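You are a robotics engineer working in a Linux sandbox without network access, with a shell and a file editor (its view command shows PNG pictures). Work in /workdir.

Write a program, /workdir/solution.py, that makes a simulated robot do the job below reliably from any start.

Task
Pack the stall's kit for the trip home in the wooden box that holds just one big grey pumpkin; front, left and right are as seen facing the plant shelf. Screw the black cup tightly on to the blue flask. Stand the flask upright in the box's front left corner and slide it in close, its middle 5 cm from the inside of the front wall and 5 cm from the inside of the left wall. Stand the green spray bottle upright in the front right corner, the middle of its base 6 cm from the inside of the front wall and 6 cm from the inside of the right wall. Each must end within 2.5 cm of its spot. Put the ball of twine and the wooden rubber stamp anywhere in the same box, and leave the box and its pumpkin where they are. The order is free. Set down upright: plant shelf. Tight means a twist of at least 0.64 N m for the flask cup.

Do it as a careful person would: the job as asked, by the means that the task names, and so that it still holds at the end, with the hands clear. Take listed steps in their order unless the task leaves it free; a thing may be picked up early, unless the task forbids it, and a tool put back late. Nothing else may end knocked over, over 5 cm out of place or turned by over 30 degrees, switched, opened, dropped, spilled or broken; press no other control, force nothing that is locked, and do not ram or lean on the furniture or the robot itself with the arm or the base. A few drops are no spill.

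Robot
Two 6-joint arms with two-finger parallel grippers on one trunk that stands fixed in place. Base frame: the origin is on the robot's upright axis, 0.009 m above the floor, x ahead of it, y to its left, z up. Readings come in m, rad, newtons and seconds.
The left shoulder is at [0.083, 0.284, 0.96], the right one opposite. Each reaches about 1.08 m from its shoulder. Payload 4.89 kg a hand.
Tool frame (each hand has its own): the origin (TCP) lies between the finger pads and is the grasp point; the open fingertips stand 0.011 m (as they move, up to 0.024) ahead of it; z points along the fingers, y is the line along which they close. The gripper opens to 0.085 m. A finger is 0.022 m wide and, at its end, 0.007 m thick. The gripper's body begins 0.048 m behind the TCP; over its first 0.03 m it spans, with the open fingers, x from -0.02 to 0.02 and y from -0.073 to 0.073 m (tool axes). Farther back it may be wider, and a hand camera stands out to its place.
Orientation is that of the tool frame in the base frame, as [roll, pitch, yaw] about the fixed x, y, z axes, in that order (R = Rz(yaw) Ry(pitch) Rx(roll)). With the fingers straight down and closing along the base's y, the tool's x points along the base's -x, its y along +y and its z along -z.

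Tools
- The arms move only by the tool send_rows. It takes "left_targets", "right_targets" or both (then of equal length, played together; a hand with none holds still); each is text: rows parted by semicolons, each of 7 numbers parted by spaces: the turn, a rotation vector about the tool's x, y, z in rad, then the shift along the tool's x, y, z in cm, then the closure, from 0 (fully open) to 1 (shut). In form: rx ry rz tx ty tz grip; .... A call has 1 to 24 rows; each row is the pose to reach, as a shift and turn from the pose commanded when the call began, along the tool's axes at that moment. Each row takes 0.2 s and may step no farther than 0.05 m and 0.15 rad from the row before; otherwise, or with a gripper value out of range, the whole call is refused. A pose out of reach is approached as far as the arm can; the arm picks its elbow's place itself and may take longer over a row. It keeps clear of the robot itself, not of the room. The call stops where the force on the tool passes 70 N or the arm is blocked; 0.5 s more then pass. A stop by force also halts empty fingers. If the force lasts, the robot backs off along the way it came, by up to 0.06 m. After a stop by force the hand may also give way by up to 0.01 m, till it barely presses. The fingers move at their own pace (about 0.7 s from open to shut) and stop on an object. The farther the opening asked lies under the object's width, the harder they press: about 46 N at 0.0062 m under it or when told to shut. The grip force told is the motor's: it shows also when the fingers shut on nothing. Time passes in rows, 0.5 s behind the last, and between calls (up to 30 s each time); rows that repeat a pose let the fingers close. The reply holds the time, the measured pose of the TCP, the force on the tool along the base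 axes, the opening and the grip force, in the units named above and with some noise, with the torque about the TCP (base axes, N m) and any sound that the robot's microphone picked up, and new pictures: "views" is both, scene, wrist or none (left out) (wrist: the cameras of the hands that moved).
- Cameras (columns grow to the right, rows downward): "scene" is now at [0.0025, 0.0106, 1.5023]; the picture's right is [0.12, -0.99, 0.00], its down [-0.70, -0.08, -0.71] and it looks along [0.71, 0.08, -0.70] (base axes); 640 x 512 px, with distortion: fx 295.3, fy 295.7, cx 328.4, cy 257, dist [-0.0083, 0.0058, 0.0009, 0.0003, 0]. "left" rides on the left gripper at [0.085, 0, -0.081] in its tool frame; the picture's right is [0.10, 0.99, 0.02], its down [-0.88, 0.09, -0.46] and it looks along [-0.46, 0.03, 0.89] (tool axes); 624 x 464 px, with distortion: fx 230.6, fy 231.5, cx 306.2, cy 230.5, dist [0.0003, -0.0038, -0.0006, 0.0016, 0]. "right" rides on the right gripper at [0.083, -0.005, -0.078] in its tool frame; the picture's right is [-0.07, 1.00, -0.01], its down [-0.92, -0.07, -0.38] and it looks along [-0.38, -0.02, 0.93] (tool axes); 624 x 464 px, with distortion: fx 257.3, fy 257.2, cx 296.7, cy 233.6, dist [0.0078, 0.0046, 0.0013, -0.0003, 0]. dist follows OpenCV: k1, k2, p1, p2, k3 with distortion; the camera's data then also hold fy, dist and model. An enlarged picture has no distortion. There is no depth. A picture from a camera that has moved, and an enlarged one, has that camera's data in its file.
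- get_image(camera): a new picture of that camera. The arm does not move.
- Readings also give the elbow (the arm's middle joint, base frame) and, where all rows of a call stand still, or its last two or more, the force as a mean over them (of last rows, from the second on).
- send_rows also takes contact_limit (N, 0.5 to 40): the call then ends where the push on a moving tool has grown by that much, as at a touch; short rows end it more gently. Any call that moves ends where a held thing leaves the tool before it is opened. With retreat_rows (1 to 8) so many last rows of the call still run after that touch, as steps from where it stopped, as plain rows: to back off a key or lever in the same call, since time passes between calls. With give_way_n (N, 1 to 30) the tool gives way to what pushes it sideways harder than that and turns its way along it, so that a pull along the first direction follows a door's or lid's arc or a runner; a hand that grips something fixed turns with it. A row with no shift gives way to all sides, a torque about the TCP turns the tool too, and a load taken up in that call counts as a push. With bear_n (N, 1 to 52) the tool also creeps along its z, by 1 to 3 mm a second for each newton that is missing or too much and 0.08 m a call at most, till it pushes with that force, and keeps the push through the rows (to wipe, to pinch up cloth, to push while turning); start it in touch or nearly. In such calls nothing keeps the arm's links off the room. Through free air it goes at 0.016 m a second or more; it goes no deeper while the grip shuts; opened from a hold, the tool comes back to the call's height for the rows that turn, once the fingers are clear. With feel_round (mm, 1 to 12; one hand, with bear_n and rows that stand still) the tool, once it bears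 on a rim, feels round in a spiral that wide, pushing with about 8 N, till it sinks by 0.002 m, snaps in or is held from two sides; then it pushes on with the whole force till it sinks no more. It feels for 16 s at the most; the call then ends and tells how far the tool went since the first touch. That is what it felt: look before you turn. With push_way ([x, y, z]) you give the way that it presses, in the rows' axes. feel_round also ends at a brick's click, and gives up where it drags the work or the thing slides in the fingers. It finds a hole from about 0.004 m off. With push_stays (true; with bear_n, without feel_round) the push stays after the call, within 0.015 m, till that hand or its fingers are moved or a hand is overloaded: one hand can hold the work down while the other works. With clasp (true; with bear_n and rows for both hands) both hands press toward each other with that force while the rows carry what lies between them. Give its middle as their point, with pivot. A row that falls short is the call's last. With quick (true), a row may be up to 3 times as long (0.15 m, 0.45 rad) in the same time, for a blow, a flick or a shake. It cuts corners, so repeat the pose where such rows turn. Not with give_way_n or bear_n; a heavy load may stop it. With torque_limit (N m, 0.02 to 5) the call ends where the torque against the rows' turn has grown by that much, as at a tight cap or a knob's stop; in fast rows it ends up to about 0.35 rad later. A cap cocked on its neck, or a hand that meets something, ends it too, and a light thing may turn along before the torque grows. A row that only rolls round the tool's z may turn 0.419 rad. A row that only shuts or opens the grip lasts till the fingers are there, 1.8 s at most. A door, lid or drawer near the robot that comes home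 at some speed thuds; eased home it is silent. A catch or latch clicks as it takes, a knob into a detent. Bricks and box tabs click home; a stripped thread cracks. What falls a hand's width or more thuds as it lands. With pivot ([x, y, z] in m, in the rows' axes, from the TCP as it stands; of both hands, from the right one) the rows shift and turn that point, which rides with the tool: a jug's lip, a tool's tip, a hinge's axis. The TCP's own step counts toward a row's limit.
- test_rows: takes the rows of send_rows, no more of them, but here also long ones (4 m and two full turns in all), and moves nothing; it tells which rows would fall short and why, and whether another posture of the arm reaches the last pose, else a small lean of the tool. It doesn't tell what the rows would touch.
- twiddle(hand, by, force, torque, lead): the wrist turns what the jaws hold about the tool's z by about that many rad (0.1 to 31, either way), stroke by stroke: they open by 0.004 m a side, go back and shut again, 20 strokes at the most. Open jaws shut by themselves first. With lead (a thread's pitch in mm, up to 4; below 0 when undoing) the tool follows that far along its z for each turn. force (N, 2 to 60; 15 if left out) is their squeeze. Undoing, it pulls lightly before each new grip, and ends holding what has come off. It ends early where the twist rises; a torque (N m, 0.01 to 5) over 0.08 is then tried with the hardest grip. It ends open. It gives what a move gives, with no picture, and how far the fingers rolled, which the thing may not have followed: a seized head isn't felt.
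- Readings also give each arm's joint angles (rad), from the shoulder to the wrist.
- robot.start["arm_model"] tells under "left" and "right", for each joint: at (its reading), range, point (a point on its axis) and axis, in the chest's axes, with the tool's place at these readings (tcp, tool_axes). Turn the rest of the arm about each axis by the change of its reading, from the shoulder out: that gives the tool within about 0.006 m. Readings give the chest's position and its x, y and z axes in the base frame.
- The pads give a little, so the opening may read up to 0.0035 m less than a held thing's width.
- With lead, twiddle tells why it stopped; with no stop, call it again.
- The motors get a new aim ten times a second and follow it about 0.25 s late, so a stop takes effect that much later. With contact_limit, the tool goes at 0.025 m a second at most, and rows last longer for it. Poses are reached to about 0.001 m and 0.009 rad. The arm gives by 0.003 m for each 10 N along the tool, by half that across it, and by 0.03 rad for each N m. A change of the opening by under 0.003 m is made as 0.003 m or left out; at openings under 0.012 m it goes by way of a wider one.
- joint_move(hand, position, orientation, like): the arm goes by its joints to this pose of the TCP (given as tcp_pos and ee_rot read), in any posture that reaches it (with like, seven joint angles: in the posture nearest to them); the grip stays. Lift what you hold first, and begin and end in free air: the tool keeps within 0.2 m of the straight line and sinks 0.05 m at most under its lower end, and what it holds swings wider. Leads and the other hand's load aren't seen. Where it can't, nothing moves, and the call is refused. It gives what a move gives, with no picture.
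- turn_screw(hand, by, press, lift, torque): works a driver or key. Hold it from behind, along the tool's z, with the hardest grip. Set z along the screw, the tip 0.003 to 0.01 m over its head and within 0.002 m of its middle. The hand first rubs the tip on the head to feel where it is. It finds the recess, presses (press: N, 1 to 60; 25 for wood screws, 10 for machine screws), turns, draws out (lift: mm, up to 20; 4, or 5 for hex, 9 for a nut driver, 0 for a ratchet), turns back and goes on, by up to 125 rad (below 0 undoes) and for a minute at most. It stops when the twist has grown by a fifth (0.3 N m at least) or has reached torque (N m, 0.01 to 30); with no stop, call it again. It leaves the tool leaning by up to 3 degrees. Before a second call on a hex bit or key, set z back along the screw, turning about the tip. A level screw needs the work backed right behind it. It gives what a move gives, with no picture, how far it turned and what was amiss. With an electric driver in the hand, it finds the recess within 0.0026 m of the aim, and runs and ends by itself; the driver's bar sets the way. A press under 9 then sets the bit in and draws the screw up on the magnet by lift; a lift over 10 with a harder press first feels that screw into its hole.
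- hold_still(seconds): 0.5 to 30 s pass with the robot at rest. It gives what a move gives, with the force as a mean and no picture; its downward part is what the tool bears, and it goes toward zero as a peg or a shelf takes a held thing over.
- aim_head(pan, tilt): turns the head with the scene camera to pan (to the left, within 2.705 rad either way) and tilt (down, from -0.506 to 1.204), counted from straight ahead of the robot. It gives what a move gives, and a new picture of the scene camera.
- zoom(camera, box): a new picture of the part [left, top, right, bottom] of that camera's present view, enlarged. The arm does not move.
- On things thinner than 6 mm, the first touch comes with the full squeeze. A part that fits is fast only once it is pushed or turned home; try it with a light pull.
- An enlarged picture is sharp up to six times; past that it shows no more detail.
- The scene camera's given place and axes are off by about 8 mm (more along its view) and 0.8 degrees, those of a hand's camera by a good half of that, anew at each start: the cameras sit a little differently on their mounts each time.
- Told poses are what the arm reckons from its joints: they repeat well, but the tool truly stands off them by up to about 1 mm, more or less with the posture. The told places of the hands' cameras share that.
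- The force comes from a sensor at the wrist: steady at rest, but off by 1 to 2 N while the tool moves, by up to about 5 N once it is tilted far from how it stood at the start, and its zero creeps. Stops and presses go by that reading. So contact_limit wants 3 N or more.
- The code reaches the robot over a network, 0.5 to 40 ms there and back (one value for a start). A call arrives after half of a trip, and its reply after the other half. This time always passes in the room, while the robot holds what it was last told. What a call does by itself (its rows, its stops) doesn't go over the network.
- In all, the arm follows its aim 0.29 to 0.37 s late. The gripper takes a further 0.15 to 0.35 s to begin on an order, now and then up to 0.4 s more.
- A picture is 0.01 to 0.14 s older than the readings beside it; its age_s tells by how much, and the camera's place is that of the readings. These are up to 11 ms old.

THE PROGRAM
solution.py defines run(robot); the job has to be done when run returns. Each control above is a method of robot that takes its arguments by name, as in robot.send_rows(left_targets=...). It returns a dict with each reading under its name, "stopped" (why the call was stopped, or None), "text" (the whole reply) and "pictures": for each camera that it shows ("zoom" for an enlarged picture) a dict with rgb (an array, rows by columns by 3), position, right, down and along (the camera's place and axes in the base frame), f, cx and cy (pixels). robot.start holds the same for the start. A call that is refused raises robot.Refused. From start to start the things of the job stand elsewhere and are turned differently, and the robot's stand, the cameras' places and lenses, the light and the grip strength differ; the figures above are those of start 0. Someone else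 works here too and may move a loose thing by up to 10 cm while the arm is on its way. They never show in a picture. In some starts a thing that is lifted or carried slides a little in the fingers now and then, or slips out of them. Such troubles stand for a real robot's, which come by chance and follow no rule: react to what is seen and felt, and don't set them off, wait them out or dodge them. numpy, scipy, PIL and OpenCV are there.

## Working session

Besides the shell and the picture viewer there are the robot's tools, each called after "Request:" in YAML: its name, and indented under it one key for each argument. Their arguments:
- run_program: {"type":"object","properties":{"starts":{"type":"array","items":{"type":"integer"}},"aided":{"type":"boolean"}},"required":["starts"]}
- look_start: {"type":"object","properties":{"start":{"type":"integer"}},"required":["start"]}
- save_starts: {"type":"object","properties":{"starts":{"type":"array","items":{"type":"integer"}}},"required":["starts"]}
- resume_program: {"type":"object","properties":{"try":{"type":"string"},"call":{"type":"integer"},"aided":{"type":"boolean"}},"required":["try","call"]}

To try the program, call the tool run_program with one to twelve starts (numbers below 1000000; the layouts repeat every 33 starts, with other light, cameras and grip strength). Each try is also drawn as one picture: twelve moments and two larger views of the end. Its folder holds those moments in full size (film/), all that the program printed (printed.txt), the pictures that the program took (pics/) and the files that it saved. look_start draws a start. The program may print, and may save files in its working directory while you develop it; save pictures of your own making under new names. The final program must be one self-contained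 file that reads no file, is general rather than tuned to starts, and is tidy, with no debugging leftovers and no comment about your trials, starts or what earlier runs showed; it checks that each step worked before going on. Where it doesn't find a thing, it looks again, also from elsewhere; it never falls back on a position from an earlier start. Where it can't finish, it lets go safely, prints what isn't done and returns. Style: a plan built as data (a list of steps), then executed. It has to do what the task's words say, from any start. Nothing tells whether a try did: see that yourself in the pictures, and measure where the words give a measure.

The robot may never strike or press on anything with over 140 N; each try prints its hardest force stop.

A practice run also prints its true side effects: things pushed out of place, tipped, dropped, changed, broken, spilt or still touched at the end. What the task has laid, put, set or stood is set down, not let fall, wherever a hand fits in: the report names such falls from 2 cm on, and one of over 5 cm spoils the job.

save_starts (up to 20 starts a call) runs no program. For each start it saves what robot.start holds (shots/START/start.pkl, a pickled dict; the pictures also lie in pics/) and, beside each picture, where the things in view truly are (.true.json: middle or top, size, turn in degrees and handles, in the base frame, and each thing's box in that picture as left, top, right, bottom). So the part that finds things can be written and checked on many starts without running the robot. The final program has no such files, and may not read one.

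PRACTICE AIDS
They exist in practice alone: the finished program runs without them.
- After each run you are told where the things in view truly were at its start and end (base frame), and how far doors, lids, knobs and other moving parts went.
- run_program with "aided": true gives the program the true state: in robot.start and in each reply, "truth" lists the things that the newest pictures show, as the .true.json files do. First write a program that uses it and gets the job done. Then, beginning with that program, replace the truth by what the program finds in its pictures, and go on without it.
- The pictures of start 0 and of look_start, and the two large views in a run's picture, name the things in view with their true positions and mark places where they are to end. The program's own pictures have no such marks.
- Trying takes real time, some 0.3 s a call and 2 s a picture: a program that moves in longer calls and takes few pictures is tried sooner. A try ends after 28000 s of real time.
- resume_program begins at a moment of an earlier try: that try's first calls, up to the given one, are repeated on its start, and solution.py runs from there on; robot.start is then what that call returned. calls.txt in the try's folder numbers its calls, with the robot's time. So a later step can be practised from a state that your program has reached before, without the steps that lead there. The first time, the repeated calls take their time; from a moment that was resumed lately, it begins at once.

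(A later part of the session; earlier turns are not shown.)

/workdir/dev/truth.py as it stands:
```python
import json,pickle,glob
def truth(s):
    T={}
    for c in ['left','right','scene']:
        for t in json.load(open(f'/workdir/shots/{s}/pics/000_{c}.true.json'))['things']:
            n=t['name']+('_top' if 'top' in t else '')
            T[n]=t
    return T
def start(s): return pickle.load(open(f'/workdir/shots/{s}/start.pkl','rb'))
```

View /workdir/runs/004_start0/film.png

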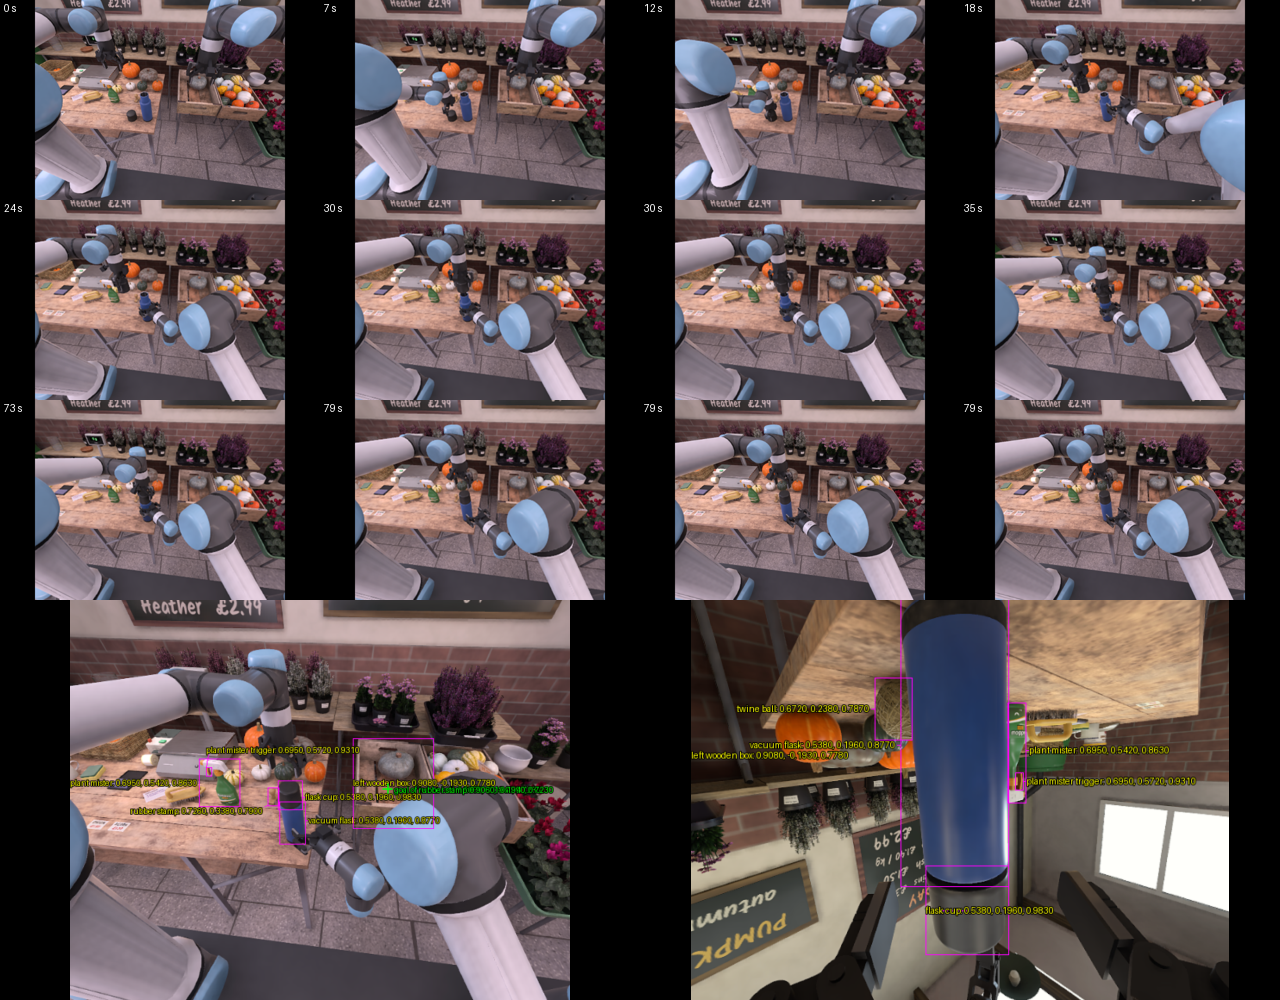

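```bash
cd /workdir && sed -n '/^def ori/,$p' runs/004_start0/solution.py; cat runs/004_start0/printed.txt | cut -c1-400 | tail -50; cat shots/0/pics/000_scene.true.json | head -c 3000
```

```text
def ori(psi,phi): return Rz(psi)@Ry(-phi)@DOWN
def brief(tag,d,h='left'):
    known=('time','left_','right_','chest','head')
    print(tag,d['time'],d['stopped'],[d[h+'_'+k] for k in ('tcp_pos','ee_rot','force','ft_torque','gripper_width','grip_force')],[l for l in d['text'].split('\n') if not l.startswith(known)])
def run(robot):
    b=B(robot)
    sc=robot.start['pictures']['scene']
    F=np.array(b.T['vacuum flask']['centre']); z0=b.T['vacuum flask']['foot_top_z'][0]; C=np.array(b.T['flask cup']['centre'])
    def snap(t): b.zoom('scene',sc,[F[0],F[1],z0+.2],.16,t); print('   ',b.T['flask cup'],b.T['vacuum flask'])
    b.move('left',[C[0],C[1],z0+.36],ori(0,0))
    b.move('left',[C[0],C[1],z0+.36],ori(-1.57,0))
    b.move('left',[C[0],C[1],z0+.10],ori(-1.57,0)); b.pic('left')
    brief('down',b.move('left',[C[0],C[1],z0+.038],ori(-1.57,0),contact_limit=6)); b.pic('left')
    brief('grip',b.setgrip('left',1))
    brief('up',b.move('left',[C[0],C[1],z0+.33],ori(-1.57,0))); b.pic('left')
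    a=np.arctan2(F[1]+.42,F[0]-.06)-.15; R=ori(a,np.radians(80)); G=np.array([F[0],F[1],z0+.15])
    brief('r0',b.move('right',G-.13*R[:,2]+[0,0,.12],R),'right')
    brief('r1',b.move('right',G-.10*R[:,2],R),'right'); b.pic('right')
    brief('r2',b.move('right',G-.002*R[:,2],R,contact_limit=4),'right'); b.pic('right')
    brief('rg',b.setgrip('right',1),'right'); snap('held')
    b.move('left',[F[0],F[1],z0+.33],ori(0,0))
    brief('over',b.move('left',[F[0],F[1],z0+.305],ori(0,0))); b.pic('left'); snap('over'); b.pic('right')
    brief('ins',b.move('left',[F[0],F[1],z0+.22],ori(0,0),step=.004,contact_limit=6)); snap('ins')
    for k in range(3):
        d=b.upd(robot.twiddle(hand='left',by=20,force=20,torque=0.9,lead=3)); brief('tw',d); print(d['right_ft_torque'],d['right_force']); snap('tw')
        if d['stopped']: break
    b.grip['left']=0; b.setgrip('left',0)
    b.move('left',[F[0],F[1],z0+.33]); b.pic('left'); snap('end')
    b.setgrip('right',0); b.move('right',G-.10*R[:,2],R); b.pic('scene')
    b.save()
down 9.9 None [[0.5279, 0.3206, 0.7888], [-3.14, 0.002, 1.571], [0.4, -0.1, 0.3], [0.0, 0.06, 0.01], 0.0851, 0.0] ["left joints allow a turn about the tool's z of: [1.396, -4.712]"]
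grip 12.3 None [[0.5278, 0.3206, 0.789], [-3.14, 0.002, 1.571], [0.5, 0.1, 0.7], [0.0, 0.07, 0.01], 0.072, 45.5] ["left joints allow a turn about the tool's z of: [1.396, -4.712]"]
up 14.6 None [[0.5272, 0.3185, 1.0804], [3.14, -0.007, 1.571], [0.6, -0.5, -1.1], [0.07, 0.07, -0.01], 0.072, 45.8] ["left joints allow a turn about the tool's z of: [1.396, -4.538]"]
r0 17.8 None [[0.4459, 0.1102, 1.0432], [3.133, 1.394, -2.389], [2.2, 0.3, -1.5], [0.23, -0.25, 0.29], 0.0851, 0.0] ["right joints allow a turn about the tool's z of: [2.967, -2.967]"]
r1 19.3 None [[0.4679, 0.1316, 0.9187], [3.132, 1.398, -2.389], [2.0, 0.9, -1.8], [0.27, -0.27, 0.21], 0.0851, 0.1] ["right joints allow a turn about the tool's z of: [2.967, -2.967]"]
r2 23.9 None [[0.5383, 0.1976, 0.9011], [3.132, 1.396, -2.389], [1.9, 0.4, -1.9], [0.27, -0.29, 0.25], 0.0851, 0.0] ["right joints allow a turn about the tool's z of: [2.967, -2.967]"]
rg 26.4 None [[0.5385, 0.1974, 0.9012], [3.129, 1.396, -2.391], [1.7, 0.9, -1.8], [0.51, -0.23, 0.24], 0.0731, 44.9] ["right joints allow a turn about the tool's z of: [2.967, -2.967]"]
    {'name': 'flask cup', 'centre': [0.527, 0.318, 1.075], 'size': [0.074, 0.072, 0.066], 'yaw': -90.0, 'tilt': 1, 'foot_top_z': [1.042, 1.109]} {'name': 'vacuum flask', 'centre': [0.539, 0.199, 0.877], 'size': [0.076, 0.076, 0.253], 'yaw': -154.0, 'tilt': 0, 'foot_top_z': [0.751, 1.004]}
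over 30.6 None [[0.5384, 0.1991, 1.0558], [-3.14, 0.0, -3.14], [0.3, -0.1, 0.4], [0.0, 0.04, 0.02], 0.072, 46.0] ["left joints allow a turn about the tool's z of: [3.142, -2.793]"]
    {'name': 'flask cup', 'centre': [0.539, 0.199, 1.051], 'size': [0.074, 0.072, 0.066], 'yaw': 0.0, 'tilt': 0, 'foot_top_z': [1.018, 1.084]} {'name': 'vacuum flask', 'centre': [0.539, 0.199, 0.877], 'size': [0.076, 0.076, 0.253], 'yaw': -154.0, 'tilt': 0, 'foot_top_z': [0.751, 1.004]}
STOP stopped in row 19 (left hand): the force on the tool changed by as much as was asked; the commanded pose now lies on the row's line, as far along as the tool got
ins 34.9 stopped in row 19 (left hand): the force on the tool changed by as much as was asked; the commanded pose now lies on the row's line, as far along as the tool got [[0.5387, 0.1989, 0.9919], [-3.14, 0.0, -3.14], [0.6, -1.2, 1.2], [0.07, 0.1, 0.0], 0.072, 45.9] ["left joints allow a turn about the tool's z of: [3.142, -2.793]", "stopped in row 19 (left hand): the force on the tool changed by
    {'name': 'flask cup', 'centre': [0.539, 0.199, 0.987], 'size': [0.074, 0.072, 0.066], 'yaw': 0.0, 'tilt': 0, 'foot_top_z': [0.954, 1.02]} {'name': 'vacuum flask', 'centre': [0.539, 0.199, 0.877], 'size': [0.076, 0.076, 0.253], 'yaw': -154.0, 'tilt': 0, 'foot_top_z': [0.751, 1.004]}
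tw 73.3 the twist at the wrist rose to the torque asked for [[0.5391, 0.1971, 0.9898], [-3.133, 0.004, 2.759], [1.0, 0.0, 0.4], [0.0, 0.13, 0.0], 0.0848, 0.1] ['fingers rolled: 6.458', 'strokes: 5', 'stopped: the twist at the wrist rose to the torque asked for']
[0.29, -0.46, 0.26] [3.3, -1.4, -1.9]
    {'name': 'flask cup', 'centre': [0.537, 0.197, 0.983], 'size': [0.074, 0.072, 0.066], 'yaw': -22.0, 'tilt': 0, 'foot_top_z': [0.95, 1.016]} {'name': 'vacuum flask', 'centre': [0.538, 0.197, 0.877], 'size': [0.076, 0.076, 0.253], 'yaw': -176.0, 'tilt': 0, 'foot_top_z': [0.751, 1.004]}
    {'name': 'flask cup', 'centre': [0.537, 0.197, 0.983], 'size': [0.074, 0.072, 0.066], 'yaw': -22.0, 'tilt': 0, 'foot_top_z': [0.95, 1.016]} {'name': 'vacuum flask', 'centre': [0.538, 0.197, 0.877], 'size': [0.076, 0.076, 0.253], 'yaw': -176.0, 'tilt': 0, 'foot_top_z': [0.751, 1.004]}
{"time_s": 0.0, "things": [{"name": "flask cup", "centre": [0.528, 0.32, 0.784], "size": [0.074, 0.072, 0.066], "yaw": -90.0, "tilt": 0, "foot_top_z": [0.751, 0.817], "box": [234, 281, 262, 312]}, {"name": "vacuum flask", "centre": [0.539, 0.199, 0.877], "size": [0.076, 0.076, 0.253], "yaw": -154.0, "tilt": 0, "foot_top_z": [0.751, 1.004], "box": [267, 235, 301, 312]}, {"name": "left wooden box", "top": [0.906, -0.194, 0.72], "size": [0.287, 0.45], "yaw": -90.0}, {"name": "plant mister", "centre": [0.695, 0.542, 0.863], "size": [0.099, 0.052, 0.225], "yaw": -90.0, "tilt": 0, "foot_top_z": [0.751, 0.976], "box": [165, 203, 217, 264]}, {"name": "twine ball", "centre": [0.672, 0.238, 0.787], "size": [0.077, 0.077, 0.073], "yaw": 45.0, "tilt": 0, "foot_top_z": [0.751, 0.824]}, {"name": "left wooden box", "centre": [0.908, -0.193, 0.778], "size": [0.331, 0.515, 0.134], "yaw": -90.0, "tilt": 0, "foot_top_z": [0.711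, 0.845], "box": [362, 177, 477, 298]}, {"name": "rubber stamp", "centre": [0.726, 0.338, 0.79], "size": [0.062, 0.032, 0.078], "yaw": -11.0, "tilt": 0, "foot_top_z": [0.751, 0.829], "handles": [[0.726, 0.338, 0.812]], "box": [253, 240, 268, 263]}, {"name": "plant mister trigger", "centre": [0.695, 0.572, 0.931], "handles": [[0.695, 0.579, 0.926]], "moves": "turns", "axis": [-1.0, 0.0, 0.0], "pivot": [0.695, 0.568, 0.954], "now": -0.0, "shut_open": [0.0, 20.0], "box": [174, 214, 181, 225]}]}
```

```bash
cd /workdir && for s in 15 44; do grep -E "^(mister|MOVED)" runs/007_start$s/printed.txt | cut -c1-260 | sed -n 5,13p; grep -E "^ flask" runs/007_start$s/printed.txt | cut -c1-130 | sed -n 6,13p; echo; done; df -h /workdir | tail -1; du -sh runs; ls runs/007_start15/pics | head -5; cat runs/007_start15/pics/002_left.json
```

```text
mister down 37.9 [-0.    -0.    -0.083] tilt 0 foot 0.765 w 0.0853 0.0 F [-0.1, 0.0, 0.7]  
mister grip 40.0 [-0.    -0.001 -0.083] tilt 0 foot 0.765 w 0.0328 68.6 F [0.3, 0.4, 0.6]  
mister lift3 41.2 [ 0.    -0.001 -0.083] tilt 0 foot 0.795 w 0.0328 68.7 F [-0.5, -0.1, -5.2]  
mister lift 43.3 [ 0.    -0.001 -0.083] tilt 1 foot 0.884 w 0.0328 68.6 F [-0.2, 0.2, -5.6]  
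mister c1 44.4 [ 0.     0.    -0.083] tilt 1 foot 0.894 w 0.0328 68.7 F [-0.6, -0.1, -5.3]  
mister c2 45.6 [ 0.133 -0.15  -0.262] tilt 87 foot 0.748 w 0.0 40.1 F [0.0, 0.2, 0.4] stopped in row 3 (left hand): the held thing left the tool; the commanded pose is now the  ['heard: thud']
MOVED twine ball [0.013 0.001 0.002] -24.0 11 during plant mister c2
mister after 48.1 [ 0.137 -0.168 -0.274] tilt 95 foot 0.75 w 0.0 48.8 F [0.2, 0.2, 0.5]  
MOVED twine ball [ 0.064 -0.007  0.   ] -140.0 106 during plant mister after
 flask grip 12.4 [ 0.     0.    -0.099] tilt 0 foot 0.765 w 0.0565 67.9 F [-0.4, -0.6, 0.5]  
 flask lift3 13.5 [-0.001 -0.001 -0.099] tilt 0 foot 0.793 w 0.0565 67.3 F [0.1, 0.0, -6.7]  
 flask lift 15.6 [ 0.     0.001 -0.099] tilt 0 foot 0.885 w 0.0565 67.1 F [0.1, -0.2, -6.6]  
 flask c1 16.7 [-0.    -0.001 -0.1  ] tilt 0 foot 0.894 w 0.0565 67.4 F [-0.7, 0.1, -6.1]  
 flask c2 18.0 [-0.001  0.    -0.101] tilt 1 foot 0.862 w 0.056 67.2 F [0.3, -0.3, -5.7]  
 flask c3 19.3 [ 0.    -0.001 -0.101] tilt 0 foot 0.892 w 0.056 66.1 F [-0.3, 0.3, -6.8]  
 flask low 21.4 [-0.     0.    -0.102] tilt 0 foot 0.791 w 0.0555 63.0 F [0.1, -0.2, -5.9]  
 flask set 25.2 [-0.     0.    -0.103] tilt 0 foot 0.765 w 0.0555 63.2 F [-0.3, -0.4, -5.1] stopped in row 17 (left hand): the for

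mister down 37.6 [ 0.     0.001 -0.083] tilt 0 foot 0.77 w 0.0853 0.0 F [0.1, -0.1, 0.3]  
mister grip 39.7 [-0.001  0.001 -0.083] tilt 0 foot 0.77 w 0.0329 32.9 F [0.6, -0.2, 0.5]  
mister lift3 41.0 [ 0.     0.001 -0.083] tilt 0 foot 0.8 w 0.0329 32.9 F [0.5, -0.1, -5.8]  
mister lift 43.0 [ 0.     0.001 -0.083] tilt 0 foot 0.89 w 0.0329 32.6 F [0.0, 0.2, -5.7]  
mister c1 44.1 [ 0.     0.001 -0.083] tilt 0 foot 0.9 w 0.0329 32.9 F [-0.1, 0.1, -5.9]  
mister c2 45.3 [ 0.17  -0.005 -0.268] tilt 91 foot 0.756 w 0.0 26.2 F [0.6, 0.3, -0.2] stopped in row 3 (left hand): the held thing left the tool; the commanded pose is now the  ['heard: thud']
mister after 47.9 [ 0.175 -0.007 -0.272] tilt 95 foot 0.755 w 0.0 25.7 F [0.4, 0.1, 0.0]  
mister open 49.9 [ 0.175 -0.007 -0.272] tilt 95 foot 0.755 w 0.0853 0.0 F [0.2, 0.3, 0.1]  
mister away 51.0 [ 0.166 -0.007 -0.338] tilt 95 foot 0.755 w 0.0853 0.1 F [-0.6, 0.0, -0.4]  
 flask grip 12.1 [ 0.     0.    -0.099] tilt 0 foot 0.77 w 0.0564 33.5 F [0.0, 0.5, 0.1]  
 flask lift3 13.2 [ 0.001  0.    -0.098] tilt 0 foot 0.799 w 0.0564 32.6 F [0.0, 0.0, -7.0]  
 flask lift 15.2 [ 0.001  0.    -0.099] tilt 0 foot 0.889 w 0.0564 32.5 F [0.4, -0.1, -6.7]  
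 flask c1 16.3 [ 0.001 -0.    -0.099] tilt 0 foot 0.899 w 0.0564 32.8 F [-0.3, -0.4, -6.6]  
 flask c2 17.6 [ 0.001  0.001 -0.101] tilt 0 foot 0.867 w 0.0561 31.6 F [1.0, 0.0, -6.6]  
 flask c3 18.9 [ 0.001  0.001 -0.101] tilt 0 foot 0.897 w 0.0561 32.0 F [0.0, -0.1, -6.7]  
 flask low 21.0 [ 0.001  0.    -0.101] tilt 0 foot 0.797 w 0.0561 31.4 F [0.6, -0.2, -6.4]  
 flask set 24.9 [ 0.001 -0.001 -0.102] tilt 0 foot 0.77 w 0.0561 31.7 F [-0.1, 0.2, -5.2] stopped in row 17 (left hand): the force

/dev/vda        252G  2.5G   79G   4% /
998M	runs
000_left.json
000_left.png
000_right.json
000_right.png
000_scene.json
{"position": [0.4181, 0.1107, 1.204], "right": [-0.0933, 0.9954, 0.0217], "down": [0.8591, 0.0695, 0.507], "along": [0.5032, 0.0659, -0.8617], "f": 213.0, "cx": 321.5, "cy": 242.4, "fy": 213.3, "dist": [0.0111, 0.015, -0.0013, 0.0004, 0], "model": "radial", "age_s": 0.078}
```

```bash
cd /workdir && sed -n '/^def ori/,$p' runs/006_start0/solution.py; cd dev; python -c "
from truth import *
import numpy as np
for k in ('left_tcp_pos','right_tcp_pos','left_ee_rot','right_ee_rot'):
    a=np.array([start(s)[k] for s in range(33)]); a=np.abs(a) if 'rot' in k else a; print(k,a.min(0),a.max(0))
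for n in ('flask cup','vacuum flask','plant mister','twine ball','rubber stamp','left wooden box'):
    a=np.array([truth(s)[n]['size']+[truth(s)[n]['tilt']] for s in range(33) if n in truth(s)]); print(n,len(a),a.min(0),a.max(0))
"
```

```text
def ori(psi,phi): return Rz(psi)@Ry(-phi)@DOWN
def run(robot):
    b=B(robot)
    def station(h,x,y,z,psi,phi,k):
        for dx,dy in ((0,-.0225),(0,.0225),(-.039,0)):
            d=b.move(h,[x+dx,y+dy,z],ori(psi,phi),step=.048,turn=.145,views='wrist'); b.keep(h,d['pictures'][h],k)
            for l in d['text'].split('\n'):
                if 'reach' in l: print(h,k,l)
    b.move('right',[.45,-.42,1.2],ori(0,0))
    for k,s in enumerate([(.62,.35,1.12,0,-.35),(.68,.48,1.12,-1.4,0),(.64,.55,1.12,0,0),(.6,.35,1.14,0,.3),(.64,.15,1.12,0,0),(.68,.22,1.12,1.4,0)]): station('left',*s,k)
    b.move('left',[.45,.62,1.2],ori(0.5,0))
    for k,s in enumerate([(.72,-.25,1.12,0,0),(.77,-.3,1.08,-1.4,0),(.82,-.2,1.1,0,.3),(.77,-.2,1.08,1.4,0),(.55,.03,1.12,1.2,-.2)]): station('right',*s,k)
    b.move('right',[.42,-.6,1.2],ori(-.5,0))
    b.pic('scene')
    b.save()
left_tcp_pos [0.4524 0.1648 1.1387] [0.6041 0.5751 1.2485]
right_tcp_pos [ 0.3774 -0.2506  1.1381] [ 0.5375 -0.0089  1.2578]
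left_ee_rot [3.14 0.   3.14] [3.142e+00 2.000e-03 3.142e+00]
right_ee_rot [3.14 0.   3.14] [3.142 0.004 3.142]
flask cup 33 [0.074 0.072 0.066 0.   ] [0.074 0.072 0.066 0.   ]
vacuum flask 33 [0.076 0.076 0.253 0.   ] [0.076 0.076 0.253 0.   ]
plant mister 33 [0.099 0.052 0.225 0.   ] [0.099 0.052 0.225 0.   ]
twine ball 33 [0.066 0.066 0.063 0.   ] [0.077 0.077 0.073 0.   ]
rubber stamp 33 [0.062 0.032 0.078 0.   ] [0.062 0.032 0.078 0.   ]
left wooden box 33 [0.331 0.515 0.134 0.   ] [0.331 0.515 0.134 0.   ]
```

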